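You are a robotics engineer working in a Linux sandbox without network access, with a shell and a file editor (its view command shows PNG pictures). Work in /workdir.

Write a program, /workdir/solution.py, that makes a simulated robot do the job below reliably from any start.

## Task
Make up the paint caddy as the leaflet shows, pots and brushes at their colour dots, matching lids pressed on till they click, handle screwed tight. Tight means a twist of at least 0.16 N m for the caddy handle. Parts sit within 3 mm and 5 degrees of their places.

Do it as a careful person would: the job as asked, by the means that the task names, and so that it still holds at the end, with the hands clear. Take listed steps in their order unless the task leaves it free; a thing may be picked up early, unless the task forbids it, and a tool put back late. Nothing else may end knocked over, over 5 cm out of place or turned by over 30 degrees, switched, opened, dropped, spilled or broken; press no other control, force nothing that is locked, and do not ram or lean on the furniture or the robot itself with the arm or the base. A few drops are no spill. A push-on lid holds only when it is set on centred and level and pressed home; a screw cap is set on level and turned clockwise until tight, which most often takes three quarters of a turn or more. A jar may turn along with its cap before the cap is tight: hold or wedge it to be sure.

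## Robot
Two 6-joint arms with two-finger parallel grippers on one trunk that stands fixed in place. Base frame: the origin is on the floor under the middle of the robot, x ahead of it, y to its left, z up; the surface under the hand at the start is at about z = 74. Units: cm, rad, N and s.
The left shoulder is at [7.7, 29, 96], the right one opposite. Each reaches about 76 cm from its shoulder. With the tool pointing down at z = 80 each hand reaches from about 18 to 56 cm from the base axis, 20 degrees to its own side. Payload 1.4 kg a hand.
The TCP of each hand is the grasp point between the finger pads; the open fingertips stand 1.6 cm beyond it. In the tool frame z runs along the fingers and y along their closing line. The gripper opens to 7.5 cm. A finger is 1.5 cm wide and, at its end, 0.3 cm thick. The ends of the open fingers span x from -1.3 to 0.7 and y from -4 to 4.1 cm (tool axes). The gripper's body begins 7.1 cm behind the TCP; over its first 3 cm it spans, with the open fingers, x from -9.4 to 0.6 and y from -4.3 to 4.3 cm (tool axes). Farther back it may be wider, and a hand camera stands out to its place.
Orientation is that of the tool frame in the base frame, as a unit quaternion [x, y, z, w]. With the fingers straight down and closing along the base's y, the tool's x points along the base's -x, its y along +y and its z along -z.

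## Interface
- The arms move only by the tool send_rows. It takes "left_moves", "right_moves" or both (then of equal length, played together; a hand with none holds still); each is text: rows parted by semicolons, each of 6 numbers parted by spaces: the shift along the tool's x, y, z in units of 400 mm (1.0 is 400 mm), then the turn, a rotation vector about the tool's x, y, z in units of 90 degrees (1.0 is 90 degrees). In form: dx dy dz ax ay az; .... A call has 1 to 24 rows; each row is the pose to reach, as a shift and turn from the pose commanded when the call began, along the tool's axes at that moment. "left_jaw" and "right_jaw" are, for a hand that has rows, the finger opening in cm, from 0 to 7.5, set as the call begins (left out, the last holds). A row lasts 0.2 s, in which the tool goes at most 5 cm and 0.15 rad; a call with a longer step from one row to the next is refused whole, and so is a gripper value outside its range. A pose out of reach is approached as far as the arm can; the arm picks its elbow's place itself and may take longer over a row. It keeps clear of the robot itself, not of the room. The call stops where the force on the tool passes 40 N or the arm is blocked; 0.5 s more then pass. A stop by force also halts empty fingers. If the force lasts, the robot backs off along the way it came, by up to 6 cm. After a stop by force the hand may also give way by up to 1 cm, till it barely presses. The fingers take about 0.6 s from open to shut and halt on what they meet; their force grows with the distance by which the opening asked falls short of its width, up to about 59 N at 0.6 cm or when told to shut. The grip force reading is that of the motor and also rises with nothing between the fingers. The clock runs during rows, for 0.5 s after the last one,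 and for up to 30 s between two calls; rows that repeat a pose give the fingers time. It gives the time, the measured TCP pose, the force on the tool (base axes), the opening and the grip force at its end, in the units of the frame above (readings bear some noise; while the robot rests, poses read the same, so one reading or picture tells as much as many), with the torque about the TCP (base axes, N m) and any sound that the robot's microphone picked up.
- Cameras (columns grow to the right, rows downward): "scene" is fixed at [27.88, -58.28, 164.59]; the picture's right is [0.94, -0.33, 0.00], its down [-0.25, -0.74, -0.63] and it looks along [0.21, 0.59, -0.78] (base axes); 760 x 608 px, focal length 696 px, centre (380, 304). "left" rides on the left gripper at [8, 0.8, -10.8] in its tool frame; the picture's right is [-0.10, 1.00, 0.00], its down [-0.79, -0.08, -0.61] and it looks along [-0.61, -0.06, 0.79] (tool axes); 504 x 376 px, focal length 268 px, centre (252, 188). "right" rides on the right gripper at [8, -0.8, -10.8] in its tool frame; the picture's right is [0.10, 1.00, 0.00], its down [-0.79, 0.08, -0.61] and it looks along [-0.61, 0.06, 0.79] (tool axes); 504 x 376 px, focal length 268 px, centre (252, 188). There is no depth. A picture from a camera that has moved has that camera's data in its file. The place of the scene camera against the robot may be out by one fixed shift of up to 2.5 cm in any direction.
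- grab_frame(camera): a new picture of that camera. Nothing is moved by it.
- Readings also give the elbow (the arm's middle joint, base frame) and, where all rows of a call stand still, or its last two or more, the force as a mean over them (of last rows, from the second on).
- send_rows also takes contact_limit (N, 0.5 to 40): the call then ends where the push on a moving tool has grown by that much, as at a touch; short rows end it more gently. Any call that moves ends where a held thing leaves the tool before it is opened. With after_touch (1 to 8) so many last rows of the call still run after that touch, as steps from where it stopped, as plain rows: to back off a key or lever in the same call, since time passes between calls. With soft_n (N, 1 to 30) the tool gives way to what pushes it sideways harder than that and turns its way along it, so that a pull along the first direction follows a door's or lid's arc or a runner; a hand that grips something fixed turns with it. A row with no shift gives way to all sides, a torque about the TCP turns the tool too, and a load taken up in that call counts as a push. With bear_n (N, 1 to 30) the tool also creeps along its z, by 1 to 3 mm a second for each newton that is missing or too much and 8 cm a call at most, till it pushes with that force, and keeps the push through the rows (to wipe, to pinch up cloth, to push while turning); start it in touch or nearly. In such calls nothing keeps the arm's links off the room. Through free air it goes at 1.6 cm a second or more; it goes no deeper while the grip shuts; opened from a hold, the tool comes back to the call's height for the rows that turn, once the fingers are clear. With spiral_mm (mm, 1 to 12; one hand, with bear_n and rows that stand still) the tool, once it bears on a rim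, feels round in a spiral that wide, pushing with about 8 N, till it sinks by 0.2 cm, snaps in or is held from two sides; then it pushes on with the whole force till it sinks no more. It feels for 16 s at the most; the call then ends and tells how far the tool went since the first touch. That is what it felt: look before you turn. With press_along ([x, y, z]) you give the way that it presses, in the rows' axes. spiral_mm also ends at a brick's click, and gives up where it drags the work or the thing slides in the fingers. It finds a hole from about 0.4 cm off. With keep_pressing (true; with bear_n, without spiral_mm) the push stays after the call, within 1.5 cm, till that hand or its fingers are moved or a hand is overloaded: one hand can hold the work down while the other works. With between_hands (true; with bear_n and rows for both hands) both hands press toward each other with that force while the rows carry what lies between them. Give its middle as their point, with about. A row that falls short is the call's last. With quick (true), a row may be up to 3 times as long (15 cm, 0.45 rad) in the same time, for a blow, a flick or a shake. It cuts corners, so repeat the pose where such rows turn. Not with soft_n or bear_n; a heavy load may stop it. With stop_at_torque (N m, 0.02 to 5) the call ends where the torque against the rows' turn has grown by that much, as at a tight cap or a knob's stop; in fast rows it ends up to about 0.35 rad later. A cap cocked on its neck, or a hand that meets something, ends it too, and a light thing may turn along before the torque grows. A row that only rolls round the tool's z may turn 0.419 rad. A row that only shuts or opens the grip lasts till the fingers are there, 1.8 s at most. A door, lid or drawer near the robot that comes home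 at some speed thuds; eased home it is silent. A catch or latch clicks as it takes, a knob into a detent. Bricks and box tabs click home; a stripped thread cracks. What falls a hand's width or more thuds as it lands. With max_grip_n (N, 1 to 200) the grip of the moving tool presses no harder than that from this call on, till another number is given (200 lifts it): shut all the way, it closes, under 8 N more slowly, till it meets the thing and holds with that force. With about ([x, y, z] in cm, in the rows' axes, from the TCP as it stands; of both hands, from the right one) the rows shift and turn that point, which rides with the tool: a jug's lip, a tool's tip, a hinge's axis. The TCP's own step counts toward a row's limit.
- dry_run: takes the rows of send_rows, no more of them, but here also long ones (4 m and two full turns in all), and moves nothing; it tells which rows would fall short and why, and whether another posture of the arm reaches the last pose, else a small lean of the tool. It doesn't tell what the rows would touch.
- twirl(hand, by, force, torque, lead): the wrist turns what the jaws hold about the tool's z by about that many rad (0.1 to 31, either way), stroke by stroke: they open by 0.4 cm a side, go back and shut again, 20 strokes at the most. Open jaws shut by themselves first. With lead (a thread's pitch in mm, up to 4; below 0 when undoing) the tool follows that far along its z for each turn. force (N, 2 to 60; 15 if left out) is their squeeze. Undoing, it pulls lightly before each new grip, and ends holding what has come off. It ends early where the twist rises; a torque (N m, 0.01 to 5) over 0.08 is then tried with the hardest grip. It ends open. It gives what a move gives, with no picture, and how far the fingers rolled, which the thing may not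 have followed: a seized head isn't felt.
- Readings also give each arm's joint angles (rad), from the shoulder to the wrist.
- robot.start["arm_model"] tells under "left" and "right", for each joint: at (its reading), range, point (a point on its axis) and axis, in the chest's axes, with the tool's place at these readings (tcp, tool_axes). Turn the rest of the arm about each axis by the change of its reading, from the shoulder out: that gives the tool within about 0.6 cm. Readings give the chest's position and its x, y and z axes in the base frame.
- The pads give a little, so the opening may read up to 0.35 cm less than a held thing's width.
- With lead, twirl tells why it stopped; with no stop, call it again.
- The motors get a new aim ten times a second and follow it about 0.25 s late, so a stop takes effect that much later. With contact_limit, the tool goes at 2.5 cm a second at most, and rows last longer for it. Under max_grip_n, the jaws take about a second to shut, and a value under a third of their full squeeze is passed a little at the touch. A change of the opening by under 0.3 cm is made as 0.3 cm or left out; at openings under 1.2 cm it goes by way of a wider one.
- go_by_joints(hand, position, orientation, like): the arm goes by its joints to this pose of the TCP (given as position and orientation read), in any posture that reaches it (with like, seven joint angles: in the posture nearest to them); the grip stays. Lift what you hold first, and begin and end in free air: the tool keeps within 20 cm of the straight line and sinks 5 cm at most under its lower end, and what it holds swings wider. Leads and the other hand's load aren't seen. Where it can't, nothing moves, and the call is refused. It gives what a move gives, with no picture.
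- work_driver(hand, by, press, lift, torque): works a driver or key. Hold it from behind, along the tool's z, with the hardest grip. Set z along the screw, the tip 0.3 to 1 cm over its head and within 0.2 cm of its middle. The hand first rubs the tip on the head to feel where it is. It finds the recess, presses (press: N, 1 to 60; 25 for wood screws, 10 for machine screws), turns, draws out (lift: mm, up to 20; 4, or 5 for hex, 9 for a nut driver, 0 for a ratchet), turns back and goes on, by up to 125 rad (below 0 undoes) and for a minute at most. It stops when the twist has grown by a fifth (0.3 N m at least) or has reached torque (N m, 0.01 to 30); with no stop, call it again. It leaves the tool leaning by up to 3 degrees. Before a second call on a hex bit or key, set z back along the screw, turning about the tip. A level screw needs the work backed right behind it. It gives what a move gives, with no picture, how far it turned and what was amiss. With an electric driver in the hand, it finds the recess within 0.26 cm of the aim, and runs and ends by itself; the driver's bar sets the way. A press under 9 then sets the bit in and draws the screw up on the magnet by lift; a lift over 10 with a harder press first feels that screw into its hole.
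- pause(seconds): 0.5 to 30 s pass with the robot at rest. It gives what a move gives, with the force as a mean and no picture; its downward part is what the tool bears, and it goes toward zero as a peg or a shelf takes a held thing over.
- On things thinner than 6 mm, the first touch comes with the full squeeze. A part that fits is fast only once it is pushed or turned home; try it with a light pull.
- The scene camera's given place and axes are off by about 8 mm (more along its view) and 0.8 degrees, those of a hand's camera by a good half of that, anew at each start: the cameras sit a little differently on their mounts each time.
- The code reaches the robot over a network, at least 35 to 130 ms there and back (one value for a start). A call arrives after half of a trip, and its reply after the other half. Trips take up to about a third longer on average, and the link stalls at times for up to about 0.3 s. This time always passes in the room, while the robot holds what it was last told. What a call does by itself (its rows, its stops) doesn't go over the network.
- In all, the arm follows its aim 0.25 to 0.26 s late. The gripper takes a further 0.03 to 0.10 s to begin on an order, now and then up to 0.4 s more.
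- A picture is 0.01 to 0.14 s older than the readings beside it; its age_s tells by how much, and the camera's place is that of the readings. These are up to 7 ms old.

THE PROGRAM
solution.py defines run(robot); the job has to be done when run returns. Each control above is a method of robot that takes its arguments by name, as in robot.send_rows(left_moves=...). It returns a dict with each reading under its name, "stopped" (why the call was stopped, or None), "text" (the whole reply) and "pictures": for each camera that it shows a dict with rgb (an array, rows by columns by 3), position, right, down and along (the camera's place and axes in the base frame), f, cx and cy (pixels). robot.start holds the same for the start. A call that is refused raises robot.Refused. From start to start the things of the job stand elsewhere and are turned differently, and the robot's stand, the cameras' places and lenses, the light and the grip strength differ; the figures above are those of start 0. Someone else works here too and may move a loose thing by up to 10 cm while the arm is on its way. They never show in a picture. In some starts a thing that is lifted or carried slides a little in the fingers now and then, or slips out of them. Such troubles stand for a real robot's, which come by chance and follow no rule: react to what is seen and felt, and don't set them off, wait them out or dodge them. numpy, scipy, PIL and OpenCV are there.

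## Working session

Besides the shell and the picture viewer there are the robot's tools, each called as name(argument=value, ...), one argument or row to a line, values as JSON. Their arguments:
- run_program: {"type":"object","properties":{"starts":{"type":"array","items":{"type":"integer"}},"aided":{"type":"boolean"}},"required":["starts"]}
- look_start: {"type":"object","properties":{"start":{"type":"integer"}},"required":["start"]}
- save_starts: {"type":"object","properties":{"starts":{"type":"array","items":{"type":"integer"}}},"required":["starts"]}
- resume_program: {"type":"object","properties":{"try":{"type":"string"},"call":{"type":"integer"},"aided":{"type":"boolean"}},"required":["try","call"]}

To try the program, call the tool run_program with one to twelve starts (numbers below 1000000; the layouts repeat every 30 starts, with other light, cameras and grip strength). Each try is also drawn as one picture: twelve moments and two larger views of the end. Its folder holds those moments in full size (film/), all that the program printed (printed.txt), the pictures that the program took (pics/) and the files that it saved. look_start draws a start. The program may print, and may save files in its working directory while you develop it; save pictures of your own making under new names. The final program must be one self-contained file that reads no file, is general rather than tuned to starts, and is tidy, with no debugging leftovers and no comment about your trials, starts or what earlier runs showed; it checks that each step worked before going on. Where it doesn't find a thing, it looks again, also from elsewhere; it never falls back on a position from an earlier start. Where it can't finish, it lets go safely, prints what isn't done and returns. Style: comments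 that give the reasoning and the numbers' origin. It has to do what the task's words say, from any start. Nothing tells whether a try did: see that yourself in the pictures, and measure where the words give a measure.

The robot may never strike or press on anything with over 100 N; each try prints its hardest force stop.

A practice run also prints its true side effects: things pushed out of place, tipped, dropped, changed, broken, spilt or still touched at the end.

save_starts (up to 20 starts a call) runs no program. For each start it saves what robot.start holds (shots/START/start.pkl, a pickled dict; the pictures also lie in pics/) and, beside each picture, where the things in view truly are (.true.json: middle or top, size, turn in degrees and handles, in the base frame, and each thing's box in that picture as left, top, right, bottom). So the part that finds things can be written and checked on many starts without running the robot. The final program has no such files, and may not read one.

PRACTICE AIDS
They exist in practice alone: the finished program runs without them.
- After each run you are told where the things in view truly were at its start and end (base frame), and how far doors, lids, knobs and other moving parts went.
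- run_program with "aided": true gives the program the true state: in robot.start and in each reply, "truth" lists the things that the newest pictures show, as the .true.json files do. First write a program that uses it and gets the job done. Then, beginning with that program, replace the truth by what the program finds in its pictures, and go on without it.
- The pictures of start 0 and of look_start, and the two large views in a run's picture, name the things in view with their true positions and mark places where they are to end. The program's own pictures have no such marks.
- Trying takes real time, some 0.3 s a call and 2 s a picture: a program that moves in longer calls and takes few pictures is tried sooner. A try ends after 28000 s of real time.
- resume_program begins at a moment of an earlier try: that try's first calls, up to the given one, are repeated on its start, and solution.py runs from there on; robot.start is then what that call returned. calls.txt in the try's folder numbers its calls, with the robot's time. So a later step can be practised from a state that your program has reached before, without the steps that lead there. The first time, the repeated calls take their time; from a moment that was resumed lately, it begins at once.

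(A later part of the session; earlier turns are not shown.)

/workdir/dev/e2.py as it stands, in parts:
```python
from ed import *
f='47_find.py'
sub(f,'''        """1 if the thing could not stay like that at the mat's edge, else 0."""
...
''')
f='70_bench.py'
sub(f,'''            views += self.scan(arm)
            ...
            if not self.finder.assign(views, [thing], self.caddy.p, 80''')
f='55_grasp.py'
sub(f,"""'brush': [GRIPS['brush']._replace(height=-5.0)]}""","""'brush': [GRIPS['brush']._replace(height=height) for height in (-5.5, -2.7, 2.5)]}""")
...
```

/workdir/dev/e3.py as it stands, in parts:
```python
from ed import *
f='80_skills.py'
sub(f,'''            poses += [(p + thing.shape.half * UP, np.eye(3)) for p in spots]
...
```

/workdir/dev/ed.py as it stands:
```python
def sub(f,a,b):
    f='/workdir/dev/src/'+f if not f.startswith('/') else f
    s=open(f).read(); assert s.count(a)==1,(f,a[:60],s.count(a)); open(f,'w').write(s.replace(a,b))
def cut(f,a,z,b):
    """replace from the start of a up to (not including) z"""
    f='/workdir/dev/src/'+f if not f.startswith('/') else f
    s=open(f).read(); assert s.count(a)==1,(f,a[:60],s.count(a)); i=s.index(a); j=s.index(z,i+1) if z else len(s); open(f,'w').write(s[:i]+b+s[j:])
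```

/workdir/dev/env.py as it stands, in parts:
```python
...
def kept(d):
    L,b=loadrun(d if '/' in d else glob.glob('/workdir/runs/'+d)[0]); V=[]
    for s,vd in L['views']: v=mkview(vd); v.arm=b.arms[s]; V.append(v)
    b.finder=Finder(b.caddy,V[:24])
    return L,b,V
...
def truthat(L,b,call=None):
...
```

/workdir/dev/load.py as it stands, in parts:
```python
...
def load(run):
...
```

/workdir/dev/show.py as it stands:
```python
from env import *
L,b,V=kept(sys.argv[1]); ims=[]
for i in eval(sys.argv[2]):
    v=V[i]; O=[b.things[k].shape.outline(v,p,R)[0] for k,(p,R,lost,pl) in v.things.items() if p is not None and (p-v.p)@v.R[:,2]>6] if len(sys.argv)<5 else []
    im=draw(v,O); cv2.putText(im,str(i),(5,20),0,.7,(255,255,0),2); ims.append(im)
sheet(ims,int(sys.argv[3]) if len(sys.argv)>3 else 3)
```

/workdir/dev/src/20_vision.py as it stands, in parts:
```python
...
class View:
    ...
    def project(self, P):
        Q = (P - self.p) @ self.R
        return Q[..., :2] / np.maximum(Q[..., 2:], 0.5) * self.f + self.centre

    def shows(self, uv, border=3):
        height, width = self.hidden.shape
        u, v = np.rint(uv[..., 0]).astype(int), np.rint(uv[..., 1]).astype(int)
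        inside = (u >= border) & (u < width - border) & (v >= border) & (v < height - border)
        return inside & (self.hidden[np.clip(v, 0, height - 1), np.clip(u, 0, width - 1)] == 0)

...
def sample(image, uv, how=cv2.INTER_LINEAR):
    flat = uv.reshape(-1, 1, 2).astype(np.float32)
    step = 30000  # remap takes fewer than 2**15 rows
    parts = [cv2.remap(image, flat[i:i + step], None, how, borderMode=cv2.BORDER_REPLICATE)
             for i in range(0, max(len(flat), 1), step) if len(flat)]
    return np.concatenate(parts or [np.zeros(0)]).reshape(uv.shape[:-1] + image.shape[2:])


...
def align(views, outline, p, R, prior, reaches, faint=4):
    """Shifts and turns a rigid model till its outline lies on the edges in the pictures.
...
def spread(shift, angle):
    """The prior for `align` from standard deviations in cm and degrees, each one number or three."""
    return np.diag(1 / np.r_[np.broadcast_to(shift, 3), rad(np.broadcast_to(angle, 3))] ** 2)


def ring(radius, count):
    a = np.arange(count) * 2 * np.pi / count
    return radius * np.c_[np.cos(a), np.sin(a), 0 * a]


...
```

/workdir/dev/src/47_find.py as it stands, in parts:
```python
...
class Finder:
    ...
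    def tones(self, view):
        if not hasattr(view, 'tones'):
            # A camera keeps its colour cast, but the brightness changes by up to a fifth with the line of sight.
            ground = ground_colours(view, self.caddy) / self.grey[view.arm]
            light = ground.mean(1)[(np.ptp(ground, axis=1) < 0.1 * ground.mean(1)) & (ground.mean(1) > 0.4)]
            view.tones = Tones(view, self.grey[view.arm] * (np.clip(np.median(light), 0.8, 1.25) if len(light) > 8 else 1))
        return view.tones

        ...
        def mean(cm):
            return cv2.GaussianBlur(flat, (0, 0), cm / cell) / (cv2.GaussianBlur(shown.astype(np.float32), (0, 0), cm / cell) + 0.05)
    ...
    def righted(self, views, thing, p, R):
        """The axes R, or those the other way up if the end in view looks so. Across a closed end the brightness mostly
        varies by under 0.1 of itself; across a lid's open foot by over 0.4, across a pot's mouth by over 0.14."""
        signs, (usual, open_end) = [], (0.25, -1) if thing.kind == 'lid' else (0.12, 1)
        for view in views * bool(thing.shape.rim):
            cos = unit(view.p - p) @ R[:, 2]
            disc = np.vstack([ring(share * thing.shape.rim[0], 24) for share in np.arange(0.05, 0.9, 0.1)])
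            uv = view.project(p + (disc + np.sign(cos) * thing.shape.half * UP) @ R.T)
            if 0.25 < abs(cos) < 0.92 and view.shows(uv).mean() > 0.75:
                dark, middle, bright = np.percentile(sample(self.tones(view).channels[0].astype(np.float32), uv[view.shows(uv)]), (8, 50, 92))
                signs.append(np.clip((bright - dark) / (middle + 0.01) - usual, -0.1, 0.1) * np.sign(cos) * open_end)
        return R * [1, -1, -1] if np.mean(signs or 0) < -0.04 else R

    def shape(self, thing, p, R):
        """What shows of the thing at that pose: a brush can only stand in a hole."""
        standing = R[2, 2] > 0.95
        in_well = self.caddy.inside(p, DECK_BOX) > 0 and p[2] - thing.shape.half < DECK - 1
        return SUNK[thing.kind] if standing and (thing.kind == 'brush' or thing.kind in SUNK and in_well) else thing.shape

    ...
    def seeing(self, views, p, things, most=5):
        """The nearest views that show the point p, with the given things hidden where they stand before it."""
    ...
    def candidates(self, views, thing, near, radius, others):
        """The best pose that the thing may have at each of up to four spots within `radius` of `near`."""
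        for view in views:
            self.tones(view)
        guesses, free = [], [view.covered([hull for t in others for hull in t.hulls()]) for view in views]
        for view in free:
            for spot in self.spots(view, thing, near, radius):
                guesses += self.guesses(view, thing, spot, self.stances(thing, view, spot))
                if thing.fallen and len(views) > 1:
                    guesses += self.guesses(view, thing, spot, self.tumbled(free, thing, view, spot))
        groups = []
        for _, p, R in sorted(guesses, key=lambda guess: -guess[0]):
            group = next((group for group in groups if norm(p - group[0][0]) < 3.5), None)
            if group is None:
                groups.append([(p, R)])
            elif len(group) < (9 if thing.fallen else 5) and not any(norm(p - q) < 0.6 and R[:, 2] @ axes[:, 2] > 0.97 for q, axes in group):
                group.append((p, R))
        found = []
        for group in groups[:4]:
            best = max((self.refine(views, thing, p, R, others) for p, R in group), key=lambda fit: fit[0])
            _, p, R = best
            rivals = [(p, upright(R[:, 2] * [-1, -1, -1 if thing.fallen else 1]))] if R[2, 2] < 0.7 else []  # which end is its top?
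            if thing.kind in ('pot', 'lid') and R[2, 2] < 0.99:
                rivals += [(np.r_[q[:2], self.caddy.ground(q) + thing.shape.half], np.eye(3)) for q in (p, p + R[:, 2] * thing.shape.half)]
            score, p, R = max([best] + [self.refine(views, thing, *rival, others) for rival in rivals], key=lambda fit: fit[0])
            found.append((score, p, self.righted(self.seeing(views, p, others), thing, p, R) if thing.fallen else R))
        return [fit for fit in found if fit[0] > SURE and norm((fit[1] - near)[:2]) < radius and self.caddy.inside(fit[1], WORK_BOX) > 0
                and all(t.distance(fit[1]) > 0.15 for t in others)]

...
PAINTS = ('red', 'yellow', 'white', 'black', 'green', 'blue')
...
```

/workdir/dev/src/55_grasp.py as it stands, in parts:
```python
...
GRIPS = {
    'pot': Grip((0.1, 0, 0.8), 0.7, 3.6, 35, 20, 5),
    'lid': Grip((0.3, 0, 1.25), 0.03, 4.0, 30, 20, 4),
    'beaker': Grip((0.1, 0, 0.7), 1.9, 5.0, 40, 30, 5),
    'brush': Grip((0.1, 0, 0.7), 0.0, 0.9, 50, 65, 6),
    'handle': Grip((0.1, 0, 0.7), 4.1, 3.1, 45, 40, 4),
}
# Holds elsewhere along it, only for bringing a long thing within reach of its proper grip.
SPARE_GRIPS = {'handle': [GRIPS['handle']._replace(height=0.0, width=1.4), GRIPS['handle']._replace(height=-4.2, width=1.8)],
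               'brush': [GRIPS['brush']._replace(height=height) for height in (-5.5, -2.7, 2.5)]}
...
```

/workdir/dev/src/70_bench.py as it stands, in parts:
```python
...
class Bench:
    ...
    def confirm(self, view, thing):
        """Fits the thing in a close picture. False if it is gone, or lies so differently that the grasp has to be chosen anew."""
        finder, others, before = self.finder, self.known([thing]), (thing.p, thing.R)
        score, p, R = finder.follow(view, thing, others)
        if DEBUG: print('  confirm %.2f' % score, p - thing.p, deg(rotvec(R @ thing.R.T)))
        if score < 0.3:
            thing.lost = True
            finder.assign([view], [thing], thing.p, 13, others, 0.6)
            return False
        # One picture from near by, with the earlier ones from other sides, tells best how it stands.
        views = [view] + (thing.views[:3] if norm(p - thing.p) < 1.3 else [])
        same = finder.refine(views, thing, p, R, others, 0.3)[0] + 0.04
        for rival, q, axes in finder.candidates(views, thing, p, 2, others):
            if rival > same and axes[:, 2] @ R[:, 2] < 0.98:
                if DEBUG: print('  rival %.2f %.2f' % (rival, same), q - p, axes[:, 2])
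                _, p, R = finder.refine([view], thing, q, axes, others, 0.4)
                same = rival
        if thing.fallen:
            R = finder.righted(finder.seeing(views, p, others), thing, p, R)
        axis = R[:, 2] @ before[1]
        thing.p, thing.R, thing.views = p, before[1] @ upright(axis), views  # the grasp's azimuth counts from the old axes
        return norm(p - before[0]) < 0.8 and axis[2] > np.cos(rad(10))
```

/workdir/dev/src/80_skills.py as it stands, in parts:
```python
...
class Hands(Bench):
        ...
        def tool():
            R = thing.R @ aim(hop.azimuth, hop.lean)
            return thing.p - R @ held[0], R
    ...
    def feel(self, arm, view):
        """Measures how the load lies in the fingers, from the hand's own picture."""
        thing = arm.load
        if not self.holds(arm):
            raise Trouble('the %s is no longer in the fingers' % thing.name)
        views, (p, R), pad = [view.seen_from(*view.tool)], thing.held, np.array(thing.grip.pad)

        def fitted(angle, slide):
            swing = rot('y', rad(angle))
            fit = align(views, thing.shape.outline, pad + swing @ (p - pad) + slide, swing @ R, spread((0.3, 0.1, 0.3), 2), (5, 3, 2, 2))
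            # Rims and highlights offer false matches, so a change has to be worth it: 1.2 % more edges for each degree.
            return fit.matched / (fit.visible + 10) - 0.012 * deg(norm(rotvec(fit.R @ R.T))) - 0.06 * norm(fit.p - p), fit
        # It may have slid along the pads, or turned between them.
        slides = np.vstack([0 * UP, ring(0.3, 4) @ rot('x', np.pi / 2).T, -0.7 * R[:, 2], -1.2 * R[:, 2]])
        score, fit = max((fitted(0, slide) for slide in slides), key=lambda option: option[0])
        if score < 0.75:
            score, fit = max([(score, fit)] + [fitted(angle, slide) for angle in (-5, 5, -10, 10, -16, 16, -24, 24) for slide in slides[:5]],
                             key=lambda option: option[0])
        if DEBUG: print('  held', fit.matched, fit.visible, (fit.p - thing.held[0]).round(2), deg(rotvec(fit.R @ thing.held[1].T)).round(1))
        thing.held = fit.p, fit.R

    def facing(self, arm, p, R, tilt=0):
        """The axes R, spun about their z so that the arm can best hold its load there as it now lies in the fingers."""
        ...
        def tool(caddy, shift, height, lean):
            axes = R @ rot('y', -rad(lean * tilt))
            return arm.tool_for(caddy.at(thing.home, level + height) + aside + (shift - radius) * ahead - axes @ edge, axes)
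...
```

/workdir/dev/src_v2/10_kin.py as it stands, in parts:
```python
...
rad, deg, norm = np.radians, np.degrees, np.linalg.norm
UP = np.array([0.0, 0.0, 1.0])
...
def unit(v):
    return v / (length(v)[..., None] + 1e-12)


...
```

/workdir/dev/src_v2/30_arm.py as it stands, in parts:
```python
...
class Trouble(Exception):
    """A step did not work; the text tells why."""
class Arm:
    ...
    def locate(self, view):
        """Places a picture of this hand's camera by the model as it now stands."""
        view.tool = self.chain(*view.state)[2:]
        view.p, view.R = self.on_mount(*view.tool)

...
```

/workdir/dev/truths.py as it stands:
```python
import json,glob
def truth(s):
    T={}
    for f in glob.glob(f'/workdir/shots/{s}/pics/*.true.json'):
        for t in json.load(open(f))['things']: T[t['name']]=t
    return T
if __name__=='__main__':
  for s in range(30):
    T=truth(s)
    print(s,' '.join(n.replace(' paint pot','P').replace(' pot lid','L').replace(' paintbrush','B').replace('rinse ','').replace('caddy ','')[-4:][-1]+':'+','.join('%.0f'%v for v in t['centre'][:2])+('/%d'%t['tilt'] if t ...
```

View /workdir/v/m.png

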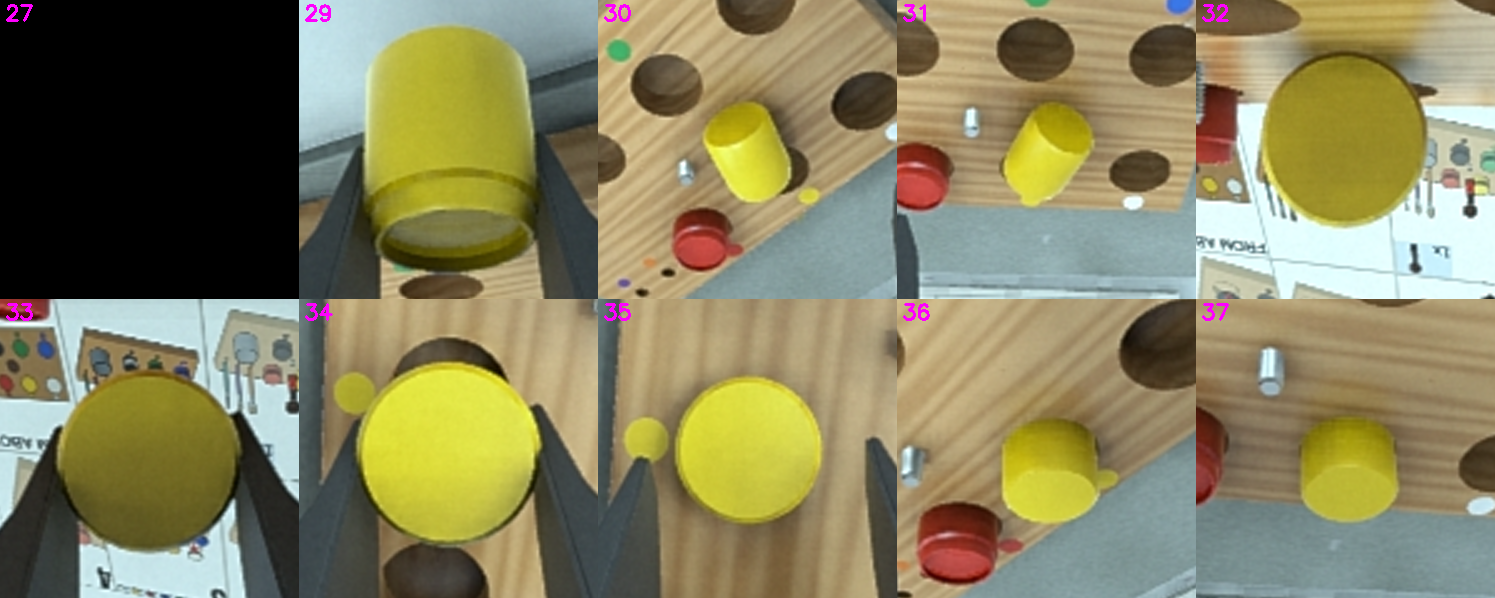

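```bash
cd /workdir/dev; cat > t80.py <<'E'
from env import *
rows=[]
for d in sorted(glob.glob('/workdir/runs/029*'))+sorted(glob.glob('/workdir/runs/025*'))[:6]:
    L,b,V=kept(d)
    for i,v in enumerate(V[24:110],24):
        if not v.load or v.load[0] not in('pot','lid'): continue
        key=v.load[:2]; th=b.things[key]; T=truthat(L,b,v.call).get(key)
        p=v.tool[0]+v.tool[1]@v.load[2][0]; R=v.tool[1]@v.load[2][1]
        fit=align([v],th.shape.outline,p,R,spread(.3,2),(5,3,2,2)); p,R=fit.p,fit.R
        if fit.matched<.7*fit.visible: continue
        cos=unit(v.p-p)@R[:,2]
        flipped=T and abs(T['tilt']-deg(np.arccos(R[2,2])))>60
        disc=np.stack([ring(s*th.shape.rim[0],32) for s in np.arange(.05,.9,.1)])
        uv=v.project(p+(disc+np.sign(cos)*th.shape.half*UP)@R.T); sh=v.shows(uv)
        if sh.mean()<.6: continue
        light=b.finder.tones(v).channels[0].astype(np.float32)
        l=sample(light,uv)[sh]; a,m,c=np.percentile(l,(8,50,92))
        g=np.hypot(*np.gradient(cv2.GaussianBlur(light,(0,0),.7))); gg=sample(g,uv)[sh]
        rows.append((d[-3:],i,key[0],key[1],cos,norm(v.p-p),(c-a)/(m+.01),np.percentile(gg,92)/(m+.05),bool(flipped)))
    del V,L
pickle.dump(rows,open('t80.pkl','wb'))
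for kind in('pot','lid'):
  for c in PAINTS:
    for lo,hi in((-1,0),(0,.5),(.5,.8),(.8,1)):
        r=np.array([x[6:8] for x in rows if x[2:4]==(kind,c) and lo<x[4]<hi and not x[8]])
        if len(r): print(kind,c,lo,len(r),np.percentile(r[:,0],(0,10,50,90,100)),np.percentile(r[:,1]*10,(0,10,50,90,100)))
print([x for x in rows if x[8]])
E
python t80.py
```

```text
pot red -1 6 [0.02 0.03 0.68 0.92 1.03] [0.04 0.04 2.66 3.65 4.2 ]
pot red 0 32 [0.56 1.22 1.6  2.14 3.19] [ 2.11  2.42  3.84 14.12 21.71]
pot red 0.5 2 [0.73 0.75 0.81 0.88 0.9 ] [1.43 1.45 1.54 1.63 1.65]
pot red 0.8 2 [0.29 0.31 0.4  0.49 0.51] [0.35 0.36 0.4  0.44 0.45]
pot yellow -1 6 [0.38 0.39 0.47 0.65 0.79] [0.39 0.41 1.1  1.63 2.  ]
pot yellow 0 16 [0.09 0.25 0.85 1.19 1.26] [0.32 0.7  2.01 4.   5.74]
pot yellow 0.5 18 [0.59 0.6  0.73 0.83 0.83] [0.83 0.85 0.99 1.26 1.27]
pot yellow 0.8 2 [0.29 0.3  0.37 0.43 0.44] [0.14 0.15 0.2  0.25 0.26]
pot white 0 10 [0.54 0.57 0.72 0.8  0.81] [1.05 1.1  1.44 1.6  1.65]
pot white 0.5 21 [0.34 0.39 0.53 0.62 0.65] [0.49 0.56 0.8  1.11 1.19]
pot black -1 4 [0.06 0.06 0.13 0.2  0.2 ] [0.17 0.17 1.05 1.97 1.99]
pot black 0 8 [0.18 0.35 0.82 3.13 3.65] [2.98 4.24 6.5  8.03 9.28]
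pot black 0.5 25 [0.98 0.99 1.04 1.15 1.19] [1.85 1.96 2.25 2.65 2.97]
pot green 0.5 32 [0.72 0.74 0.83 0.88 0.91] [1.09 1.25 1.44 1.6  1.71]
pot blue -1 2 [0.05 0.06 0.1  0.13 0.14] [0.07 0.07 0.08 0.08 0.08]
pot blue 0 4 [0.62 0.62 0.88 1.3  1.37] [1.99 2.08 2.27 4.59 5.57]
pot blue 0.5 29 [0.59 0.67 0.72 0.79 0.82] [0.93 1.12 1.2  1.29 1.41]
lid red 0 30 [0.07 0.09 0.12 0.17 0.18] [0.21 0.28 0.82 1.11 1.35]
lid yellow -1 2 [1.14 1.15 1.18 1.22 1.23] [4.98 5.16 5.88 6.6  6.78]
lid yellow 0 50 [0.07 0.08 0.13 0.16 0.21] [0.17 0.19 0.42 0.97 2.42]
lid yellow 0.5 10 [0.08 0.08 0.14 0.17 0.19] [0.17 0.17 0.19 0.21 0.22]
lid white 0 20 [0.08 0.09 0.12 0.14 0.17] [0.17 0.18 0.45 0.75 0.79]
lid white 0.5 12 [0.11 0.12 0.18 0.27 0.31] [0.18 0.2  0.23 0.26 0.3 ]
lid black 0 26 [0.1  0.11 0.12 0.14 0.16] [0.16 0.23 0.38 0.52 0.97]
lid green 0 6 [0.07 0.08 0.09 0.11 0.11] [0.18 0.2  0.27 0.28 0.29]
lid green 0.5 22 [0.06 0.08 0.15 0.23 0.3 ] [0.15 0.17 0.19 0.24 0.25]
lid blue 0 20 [0.08 0.09 0.15 0.2  0.2 ] [0.15 0.26 1.1  1.25 1.31]
lid blue 0.5 14 [0.18 0.22 0.28 0.34 0.36] [0.16 0.17 0.2  0.24 0.24]
[('168', 34, 'pot', 'yellow', np.float64(0.9967468595697075), np.float64(14.745070245022333), np.float64(0.14018788729311135), np.float64(0.008836577043709102), True)]
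```

```bash
cd /workdir/dev; cat > t81.py <<'E'
from env import *
rows=[]
def meas(b,v,th,p,R):
    cos=unit(v.p-p)@R[:,2]
    disc=np.vstack([ring(s,32) for s in np.arange(.08,.9,.1)])
    uv=v.project(p+(disc*th.shape.rim[0]+np.sign(cos)*th.shape.half*UP)@R.T); sh=v.shows(uv)
    if sh.mean()<.75: return
    light=b.finder.tones(v).channels[0].astype(np.float32)
    l=sample(light,uv)[sh]; a,m,c=np.percentile(l,(8,50,92)); x,y,_=disc[sh].T
    out=[cos,norm(v.p-p),(c-a)/(m+.01)]
    for A in (np.c_[1+0*x,x,y],np.c_[1+0*x,x,y,x*x,x*y,y*y]):
        r=l-A@np.linalg.lstsq(A,l,rcond=None)[0]; out.append(np.percentile(np.abs(r),75)/(m+.01))
    return out
for d in sorted(glob.glob('/workdir/runs/02[589]*')):
    L,b,V=kept(d)
    for i,v in enumerate(V):
        if not v.load or v.load[0] not in('pot','lid','beaker') or V[i-1].load: continue
        key=v.load[:2]; th=b.things[key]; p0,R0=V[i-1].things[key][:2]; T=truthat(L,b,V[i-1].call).get(key)
        if not T or '025' in d and key[0]=='lid' and int(d[-1])>3: continue
        if d.endswith('168') and key==('pot','yellow') and i==33: R0=R0*[1,-1,-1]
        elif abs(T['tilt']-deg(np.arccos(np.clip(R0[2,2],-1,1))))>30: continue
        for j in list(range(i-1,max(i-14,23),-1))+list(range(24))*(norm(truthat(L,b,1).get(key,T)['p']-T['p'])<.3):
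            w=V[j]; t=truthat(L,b,w.call).get(key)
            if w.load and w.load[:2]==key or j>23 and norm(t['p']-T['p'])>.3 or (p0-w.p)@w.R[:,2]<5 or norm(p0-w.p)>45: continue
            known=[]
            for k,(p,R,lost,pl) in V[i-1].things.items():
                if p is not None and not lost and k!=key: o=b.things[k]; o.p,o.R=p,R; known.append(o)
            if j<24: w.arm.locate(w)
            ws=b.finder.seeing([w],p0,known)
            if not ws: continue
            fit=align(ws,th.shape.outline,p0,R0,spread(.3,1),(5,3,2,2))
            if fit.matched<.6*fit.visible: continue
            m=meas(b,ws[0],th,fit.p,fit.R)
            if m: rows.append((d[-3:],j,key[0],key[1],R0[2,2],*m))
    del V,L
pickle.dump(rows,open('t81.pkl','wb'))
E
cat > t82.py <<'E'
import pickle,numpy as np
np.set_printoptions(precision=3,suppress=True,linewidth=200)
rows=pickle.load(open('t81.pkl','rb'))
for kind in('pot','lid','beaker'):
  for lo,hi in((-1,-.92),(-.92,-.6),(-.6,-.3),(.3,.6),(.6,.8),(.8,.92),(.92,1)):
    for dl,dh in((0,22),(22,50)):
        r=np.array([x[7:10] for x in rows if x[2]==kind and lo<x[5]<hi and dl<x[6]<dh])
        if len(r): print(kind,lo,dl,len(r),*[np.percentile(r[:,k],(3,20,50,80,97)) for k in range(3)])
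print([(x[0],x[1],x[3],*np.round(x[5:],3).tolist()) for x in rows if x[2]=='pot' and x[5]<-.3])
E
time python t81.py; python t82.py
```

```text
Traceback (most recent call last):
  File "/workdir/dev/t81.py", line 22, in <module>
    for j in list(range(i-1,max(i-14,23),-1))+list(range(24))*(norm(truthat(L,b,1).get(key,T)['p']-T['p'])<.3):
                                              ~~~~~~~~~~~~~~~^^~~~~~~~~~~~~~~~~~~~~~~~~~~~~~~~~~~~~~~~~~~~~~~~
TypeError: can't multiply sequence by non-int of type 'numpy.bool'

real	0m1.375s
user	0m1.388s
sys	0m0.118s
Traceback (most recent call last):
  File "/workdir/dev/t82.py", line 3, in <module>
    rows=pickle.load(open('t81.pkl','rb'))
                     ~~~~^^^^^^^^^^^^^^^^
FileNotFoundError: [Errno 2] No such file or directory: 't81.pkl'
```

```bash
cd /workdir/dev; sed -i "s/\*(norm(truthat(L,b,1)/*bool(norm(truthat(L,b,1)/" t81.py; time python t81.py; python t82.py
```

```text
pot -1 0 2 [0.062 0.078 0.107 0.136 0.152] [0.02  0.02  0.021 0.021 0.021] [0.013 0.014 0.015 0.015 0.016]
pot -0.92 0 2 [0.078 0.098 0.133 0.168 0.188] [0.021 0.023 0.025 0.027 0.028] [0.019 0.02  0.022 0.024 0.025]
pot -0.92 22 15 [0.052 0.06  0.096 0.188 0.375] [0.018 0.021 0.029 0.042 0.093] [0.016 0.021 0.028 0.04  0.076]
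pot -0.6 0 9 [0.08  0.093 0.26  0.461 0.606] [0.019 0.022 0.05  0.12  0.159] [0.013 0.02  0.038 0.083 0.095]
pot -0.6 22 22 [0.163 0.21  0.256 0.441 0.545] [0.017 0.025 0.068 0.099 0.147] [0.016 0.025 0.048 0.075 0.092]
pot 0.3 0 39 [0.442 0.528 0.619 0.793 0.957] [0.117 0.144 0.17  0.204 0.277] [0.045 0.055 0.076 0.119 0.166]
pot 0.3 22 94 [0.28  0.447 0.56  0.846 1.408] [0.07  0.115 0.139 0.228 0.351] [0.034 0.048 0.061 0.131 0.331]
pot 0.6 0 202 [0.364 0.443 0.517 0.629 0.864] [0.091 0.122 0.147 0.185 0.255] [0.032 0.047 0.057 0.08  0.135]
pot 0.6 22 325 [0.14  0.201 0.245 0.301 0.405] [0.045 0.061 0.077 0.091 0.116] [0.018 0.026 0.033 0.044 0.057]
pot 0.8 0 13 [0.262 0.307 0.373 0.429 0.457] [0.095 0.105 0.121 0.136 0.14 ] [0.037 0.049 0.06  0.074 0.11 ]
pot 0.8 22 248 [0.112 0.155 0.188 0.229 0.315] [0.045 0.059 0.07  0.084 0.109] [0.016 0.022 0.031 0.039 0.056]
pot 0.92 0 1 [0.294 0.294 0.294 0.294 0.294] [0.114 0.114 0.114 0.114 0.114] [0.076 0.076 0.076 0.076 0.076]
pot 0.92 22 103 [0.121 0.155 0.176 0.203 0.25 ] [0.04  0.059 0.067 0.077 0.09 ] [0.015 0.02  0.026 0.038 0.049]
lid -0.92 22 2 [0.296 0.305 0.322 0.339 0.348] [0.109 0.109 0.11  0.111 0.112] [0.079 0.081 0.084 0.087 0.089]
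lid 0.3 0 116 [0.026 0.04  0.054 0.075 0.093] [0.007 0.01  0.013 0.018 0.026] [0.007 0.008 0.011 0.015 0.025]
lid 0.3 22 105 [0.019 0.03  0.044 0.077 0.111] [0.007 0.009 0.015 0.032 0.045] [0.006 0.009 0.013 0.03  0.044]
lid 0.6 0 60 [0.017 0.049 0.064 0.088 0.113] [0.006 0.008 0.012 0.019 0.023] [0.005 0.007 0.01  0.016 0.023]
lid 0.6 22 257 [0.011 0.021 0.03  0.042 0.07 ] [0.004 0.006 0.01  0.016 0.031] [0.004 0.006 0.009 0.015 0.03 ]
lid 0.8 0 5 [0.045 0.046 0.056 0.058 0.06 ] [0.007 0.008 0.01  0.016 0.017] [0.005 0.006 0.007 0.013 0.013]
lid 0.8 22 255 [0.009 0.019 0.03  0.041 0.073] [0.003 0.006 0.008 0.013 0.024] [0.003 0.006 0.008 0.012 0.025]
lid 0.92 22 69 [0.005 0.019 0.035 0.053 0.079] [0.002 0.005 0.007 0.013 0.022] [0.002 0.004 0.007 0.012 0.022]
beaker -0.6 0 1 [0.549 0.549 0.549 0.549 0.549] [0.142 0.142 0.142 0.142 0.142] [0.059 0.059 0.059 0.059 0.059]
beaker 0.3 0 27 [0.175 0.269 0.339 0.417 0.562] [0.035 0.042 0.053 0.069 0.084] [0.028 0.035 0.044 0.053 0.075]
beaker 0.3 22 2 [0.521 0.536 0.563 0.59  0.605] [0.06  0.062 0.067 0.071 0.074] [0.047 0.048 0.05  0.052 0.054]
beaker 0.6 0 4 [0.418 0.434 0.459 0.497 0.529] [0.046 0.049 0.055 0.065 0.074] [0.045 0.045 0.049 0.058 0.065]
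beaker 0.6 22 52 [0.414 0.501 0.61  0.68  1.035] [0.038 0.053 0.076 0.107 0.314] [0.029 0.034 0.04  0.067 0.249]
[('146', 18, 'red', -0.388, 44.43, 0.467, 0.128, 0.093), ('147', 18, 'red', -0.352, 44.224, 0.474, 0.147, 0.091), ('147', 28, 'red', -0.473, 17.057, 0.087, 0.018, 0.011), ('147', 43, 'black', -0.642, 17.204, 0.075, 0.028, 0.025), ('147', 40, 'black', -0.741, 26.932, 0.096, 0.033, 0.029), ('147', 39, 'black', -0.736, 27.607, 0.089, 0.031, 0.028), ('147', 36, 'black', -0.747, 36.407, 0.132, 0.039, 0.038), ('147', 35, 'black', -0.734, 37.084, 0.149, 0.045, 0.047), ('149', 24, 'red', -0.326, 18.999, 0.651, 0.168, 0.097), ('149', 20, 'red', -0.399, 34.321, 0.633, 0.099, 0.085), ('153', 28, 'yellow', -0.401, 17.435, 0.464, 0.101, 0.05), ('153', 3, 'yellow', -0.321, 43.24, 0.375, 0.084, 0.049), ('153', 18, 'yellow', -0.37, 39.327, 0.257, 0.071, 0.044), ('153', 19, 'yellow', -0.379, 42.056, 0.301, 0.075, 0.055), ('154', 38, 'black', -0.528, 18.02, 0.078, 0.022, 0.02), ('154', 21, 'black', -0.61, 44.919, 0.296, 0.082, 0.083), ('152', 28, 'yellow', -0.312, 17.859, 0.374, 0.114, 0.079), ('152', 18, 'yellow', -0.417, 38.903, 0.271, 0.066, 0.054), ('152', 19, 'yellow', -0.5, 41.976, 0.233, 0.049, 0.051), ('152', 46, 'white', -0.752, 16.763, 0.192, 0.021, 0.019), ('152', 45, 'white', -0.433, 37.929, 0.242, 0.021, 0.018), ('152', 44, 'white', -0.435, 35.339, 0.256, 0.025, 0.023), ('152', 43, 'white', -0.432, 30.532, 0.204, 0.017, 0.013), ('152', 42, 'white', -0.6, 23.943, 0.203, 0.021, 0.022), ('155', 24, 'red', -0.484, 17.968, 0.098, 0.026, 0.021), ('155', 21, 'red', -0.587, 43.536, 0.198, 0.027, 0.033), ('157', 66, 'blue', -0.543, 18.095, 0.26, 0.05, 0.038), ('157', 65, 'blue', -0.53, 40.125, 0.441, 0.106, 0.075), ('157', 63, 'blue', -0.643, 32.636, 0.432, 0.101, 0.067), ('158',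 28, 'green', -0.564, 21.728, 0.458, 0.128, 0.089), ('158', 18, 'green', -0.343, 42.186, 0.494, 0.147, 0.082), ('160', 18, 'yellow', -0.376, 40.543, 0.235, 0.059, 0.047), ('160', 19, 'yellow', -0.422, 41.63, 0.247, 0.079, 0.052), ('162', 61, 'black', -0.532, 17.137, 0.119, 0.02, 0.02), ('162', 60, 'black', -0.622, 44.192, 0.058, 0.023, 0.021), ('162', 59, 'black', -0.75, 39.391, 0.048, 0.019, 0.019), ('162', 57, 'black', -0.769, 30.772, 0.058, 0.023, 0.023), ('162', 56, 'black', -0.77, 27.127, 0.066, 0.029, 0.029), ('162', 55, 'black', -0.636, 44.793, 0.081, 0.042, 0.038), ('162', 52, 'black', -0.709, 44.326, 0.06, 0.026, 0.025), ('164', 3, 'yellow', -0.305, 44.487, 0.361, 0.084, 0.035), ('164', 18, 'yellow', -0.544, 40.163, 0.24, 0.036, 0.04), ('164', 19, 'yellow', -0.587, 42.512, 0.202, 0.049, 0.045), ('164', 20, 'yellow', -0.321, 40.858, 0.437, 0.097, 0.074), ('168', 32, 'yellow', -0.995, 17.182, 0.059, 0.021, 0.016), ('168', 31, 'yellow', -0.637, 35.979, 0.184, 0.018, 0.015), ('168', 30, 'yellow', -0.569, 35.915, 0.167, 0.02, 0.017), ('168', 54, 'blue', -0.936, 16.419, 0.155, 0.02, 0.013), ('168', 53, 'blue', -0.737, 36.71, 0.172, 0.017, 0.016), ('168', 52, 'blue', -0.542, 35.846, 0.155, 0.017, 0.019)]
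real	2m45.375s
user	2m40.825s
sys	0m2.350s
```

```bash
cd /workdir/dev; cat > e4.py <<'E'
from ed import *
f='47_find.py'
cut(f,'''        """The axes R, or those the other way up''','''    def shape(self, thing, p, R):''','''        """The axes R, or those the other way up if the end in view looks so. Across a closed end the brightness departs
        from an even slope by 1 to 3 %; across a pot's mouth by 5 to 20 %, a lid's foot by 11 %, the beaker's mouth by 4 to 10 %."""
        if not thing.shape.rim:
            return R
        limit, open_end = {'pot': (0.038, 1), 'lid': (0.055, -1), 'beaker': (0.026, 1)}[thing.kind]
        disc, signs, weights = np.vstack([ring(share, 32) for share in np.arange(0.08, 0.9, 0.1)]), [0], [0.3]
        for view in views:
            cos = unit(view.p - p) @ R[:, 2]
            uv = view.project(p + (disc * thing.shape.rim[0] + np.sign(cos) * thing.shape.half * UP) @ R.T)
            shown = view.shows(uv)
            if abs(cos) > 0.3 and shown.mean() > 0.75:
                light, slope = sample(self.tones(view).channels[0].astype(np.float32), uv[shown]), disc[shown] + UP
                uneven = np.percentile(np.abs(light - slope @ np.linalg.lstsq(slope, light, rcond=None)[0]), 75) / (np.median(light) + 0.01)
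                signs.append(np.clip(np.log(uneven / limit + 1e-6), -0.7, 0.7) * np.sign(cos) * open_end)
                weights.append(abs(cos) * 30 / norm(view.p - p))
        return R * [1, -1, -1] if np.average(signs, weights=weights) < -0.15 else R

''')
sub(f,"thing, p, R) if thing.fallen else R))","thing, p, R) if thing.fallen or R[2, 2] < 0.7 else R))")
sub('70_bench.py',"        if thing.fallen:\n            R = finder.righted","        if thing.fallen or R[2, 2] < 0.7:\n            R = finder.righted")
sub('80_skills.py',"""        thing.held = fit.p, fit.R

    def facing""","""        thing.held = fit.p, view.tool[1].T @ self.finder.righted([view], thing, view.tool[0] + view.tool[1] @ fit.p, view.tool[1] @ fit.R)
        if thing.held[1][:, 2] @ fit.R[:, 2] < 0:
            raise Trouble('the %s is the other way up than it seemed' % thing.name)

    def facing""")
sub('55_grasp.py',"""SPARE_GRIPS = {'handle'""","""SPARE_GRIPS = {'pot': [GRIPS['pot']._replace(height=-0.9)], 'beaker': [GRIPS['beaker']._replace(height=-1.9)],
               'handle'""")
sub('55_grasp.py',"only for bringing a long thing within reach","only for bringing a thing within reach")
E
python e4.py; sed -n '/^class View/,/^def /p' src/20_vision.py; ./seg.sh 029_start166 89 150 200 | grep -v TRUE | grep -v '  in \[' | cut -c1-170 | head -70
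```

```text
class View:
    """A picture with the place of its camera; `hidden` marks the pixels that fingers or other things cover."""

    def __init__(self, picture, p=None, R=None):
        if R is None:
            p = np.array(picture['position'])
            R = Rotation.from_matrix(np.c_[picture['right'], picture['down'], picture['along']]).as_matrix()
        self.p, self.R, self.f = p, R, picture['f']
        self.centre = np.array([picture['cx'], picture['cy']]) - 0.5  # array indices count pixel middles
        self.rgb = picture['rgb'].astype(np.float32)
        self.hidden = np.zeros(self.rgb.shape[:2], np.uint8)

    def project(self, P):
        Q = (P - self.p) @ self.R
        return Q[..., :2] / np.maximum(Q[..., 2:], 0.5) * self.f + self.centre

    def shows(self, uv, border=3):
        height, width = self.hidden.shape
        u, v = np.rint(uv[..., 0]).astype(int), np.rint(uv[..., 1]).astype(int)
        inside = (u >= border) & (u < width - border) & (v >= border) & (v < height - border)
        return inside & (self.hidden[np.clip(v, 0, height - 1), np.clip(u, 0, width - 1)] == 0)

    def cover(self, P, grow=3):
        """Hides what lies behind the convex body round the points P."""
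        hull = cv2.convexHull(np.rint(self.project(P)).astype(np.int32))
        cv2.fillConvexPoly(self.hidden, hull, 1)
        cv2.polylines(self.hidden, [hull], True, 1, 2 * grow)

    def covered(self, bodies):
        """A copy in which these convex bodies are hidden too."""
        other = copy.copy(self)
        other.hidden = self.hidden.copy()
        for P in bodies:
            if ((P - self.p) @ self.R[:, 2]).min() > 1:
                other.cover(P)
        return other

    def seen_from(self, p, R):
        """A copy whose camera is given in the frame with origin p and axes R."""
        other = copy.copy(self)
        other.p, other.R = (self.p - p) @ R, R.T @ self.R
        return other

    def normals(self, P, tangents):
        """Unit normals in the picture of curves through P, on the right hand of their tangents."""
        t = unit(self.project(P + 0.01 * tangents) - self.project(P))
        return np.c_[-t[:, 1], t[:, 0]]


def sample(image, uv, how=cv2.INTER_LINEAR):
  [v89 c512]  held 56 57 [-0.32 -0.02 -0.16] [-0.   0.2  0.1]
INJECT drop purple brush [  6.15 -25.5   11.05]
held thing left the tool (injected)
  [v90 c519]  held 46 56 [0.13 0.04 0.23] [ 0.1  1.2 -0.1]
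  [v91 c522]  held 47 50 [ 0.11 -0.01 -0.15] [-0.  18.5 -0. ]
  look left 25 72
  [v92 c527]  look left 21 69
  [v93 c530]  watched 2 43 84 0.00 [ 0.02  0.29 -0.23] [-4.55  4.29 -0.75] [array([ 10., -22.,  -1.]), array([ 23., -12.,  -8.])] mid [ 2.41 -1.58 11.34]
the purple brush is not seen where it should be
  [v94 c534]  held 38 52 [ 0.06  0.05 -0.04] [ 0.2  1.1 -1. ]
  [v95 c537]  held 36 49 [ 0.03 -0.01 -0.22] [ 0.1  0.5 -0.8]
  look left 23 85
  [v96 c541]  look left 23 67
  [v97 c544]  watched 2 46 84 0.00 [ 0.46  0.2  -0.28] [-2.88  5.4  -0.66] [array([ 11., -23.,  -1.]), array([ 24., -13.,  -8.])] mid [ 2.72 -1.65 11.14]
the purple brush is not seen where it should be
  [v98 c548]  held 34 47 [ 0.03 -0.02 -0.62] [ 0.1  1.  -0.4]
  [v99 c551]  held 27 65 [0.04 0.15 0.19] [ 0.1 -1.  -0.7]
  look left 29 87
  [v100 c555]  look left 18 76
  [v101 c558]  watched 2 25 88 0.00 [-0.25 -0.1  -0.01] [0.5  0.71 0.02] [array([ 18., -21.,  -8.]), array([ 32.,  -8., -11.])] mid [-0.05 -0.24 10.17]
the purple brush is not seen where it should be
  [v102 c564]  held 27 64 [ 0.27 -0.02  0.14] [-0.2 -0.6  0.9]
  [v103 c569]  held 31 52 [ 0.02 -0.05  0.2 ] [-0.5  0.5  3. ]
  down [0.31 0.01 0.16]
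purple brush plan 8.1 right 0.0 65 0 1 None
  [v104 c578]  confirm 0.56 [-0.02  0.3   0.06] [-0.01  5.37  1.66]
  at [-0.13 -0.3   0.19] gap 0.96 53.4
  [v105 c588]  held 58 58 [0.22 0.04 0.15] [-0.4 -0.2  1. ]
  [v106 c592]  held 57 57 [ 0.18  0.04 -0.17] [-0.8  2.4  1.4]
  [v107 c597]  look left 134 196
the caddy is not seen where it was
  [v108 c606]  held 56 56 [ 0.18 -0.01 -0.19] [-0.2  2.4  0.1]
  caddy 249 397 [-0.16  1.85  0.  ]
  caddy 201 302 [-0.21  1.83  0.  ]
  [v109 c617]  held 46 56 [-0.09 -0.01  0.24] [-0.2 -0.8  0.6]
  [v110 c621]  [v111 c624]  watched 2 45 143 0.00 [-0.47  0.9  -0.58] [-4.37 -2.36  0.13] [array([ 13., -20.,  -4.]), array([27., -8., -6.])] mid [-0.55  0.79  8.92]
the purple brush is not seen where it should be
  [v112 c630]  held 47 56 [-0.02  0.    0.05] [ 0.  -0.1 -0. ]
  caddy 250 389 [-0.03 -0.01  0.  ]
  caddy 200 323 [-0.02 -0.05  0.  ]
  [v113 c642]  held 44 56 [-0.1  -0.   -0.06] [ 0.2 -1.3 -0.1]
  [v114 c646]  [v115 c649]  watched 2 34 119 0.00 [-0.45  0.27  0.39] [1.1  2.94 0.01] [array([ 12., -22.,  -3.]), array([ 26., -13.,  -5.])] mid [-0.37  0.18 10.17]
the purple brush is not seen where it should be
  [v116 c655]  held 47 59 [-0.03  0.01  0.35] [-0.  -0.2  0.1]
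  caddy 247 389 [-0.02 -0.01  0.  ]
  caddy 201 325 [-0.01  0.01  0.  ]
  [v117 c667]  held 45 59 [0.06 0.01 0.38] [ 0.2  4.9 -0.6]
  [v118 c671]  [v119 c674]  watched 2 31 134 0.00 [-0.69  0.07  0.08] [ 0.45 -2.19  0.  ] [array([ 14., -22.,  -1.]), array([ 26., -13.,  -5.])] mid [-0.82  0.06  9.66]
the purple brush is not seen where it should be
  [v120 c680]  held 52 62 [-0.13  0.04  0.62] [ 0.2 -1.6 -0.2]
  caddy 252 390 [ 0.01 -0.04  0.  ]
  caddy 200 323 [-0.04 -0.02  0.  ]
  [v121 c692]  held 33 62 [-0.29 -0.   -0.06] [ 0.   0.1 -0. ]
  down [-0.41 -0.31  0.29]
purple brush plan 7.9 right 0.0 65 0 1 None
  [v122 c701]  confirm 0.54 [ 0.25 -0.19 -0.  ] [0.08 5.06 2.08]
  at [-0.04 -0.13  0.16] gap 0.96 53.1
  [v123 c711]  held 59 59 [ 0.09 -0.02  0.14] [ 0.3 -0.1 -0.6]
  [v124 c715]  held 53 57 [0.68 0.17 0.19] [-0.3 23.5  1.8]
  [v125 c719]  [v126 c722]  watched 2 90 94 0.64 [-0.9  -0.78 -0.16] [-1.28  3.46  0.01] [array([ 23., -15.,  -9.]), array([ 32.,   1., -11.])] mid [-0.82  0.01 12.07]
  over [0.22 0.17 0.97] [-0.04 -0.67  0.49]
  [v127 c733]  [v128 c736]  watched 2 131 133 0.54 [ 0.16  0.   -1.29] [-0.25 -0.56  0.04] [array([ 14., -21.,  -5.]), array([29., -9., -3.])] mid [-0.05  0.05  8.29]
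  over [-0.11  0.1   0.07] [ 0.37  0.46 -0.31]
  [v129 c747]  [v130 c750]  watched 2 133 138 0.64 [ 0.06 -0.04 -0.28] [ 0.51 -0.07  0.04] [array([ 15., -22.,  -1.]), array([ 25., -13.,  -8.])] mid [-0.02 -0.06  9.27]
  over [0.14 0.13 0.42] [0.29 0.17 0.17]
the purple brush sticks in its hole
  [v131 c765]  held 50 51 [-0.07 -0.01 -0.66] [-0.1  3.3  0.4]
  caddy 255 390 [ 0.02 -0.01  0.  ]
  caddy 195 324 [-0.   -0.03  0.  ]
  [v132 c777]  held 45 49 [-0.16 -0.13 -0.02] [-0.2 -8.  -1.6]
```

```bash
cd /workdir/dev; python show.py 029_start166 "(89,90,91,93,105,106,107,109,111)" 3
```

```text
(no output)
```

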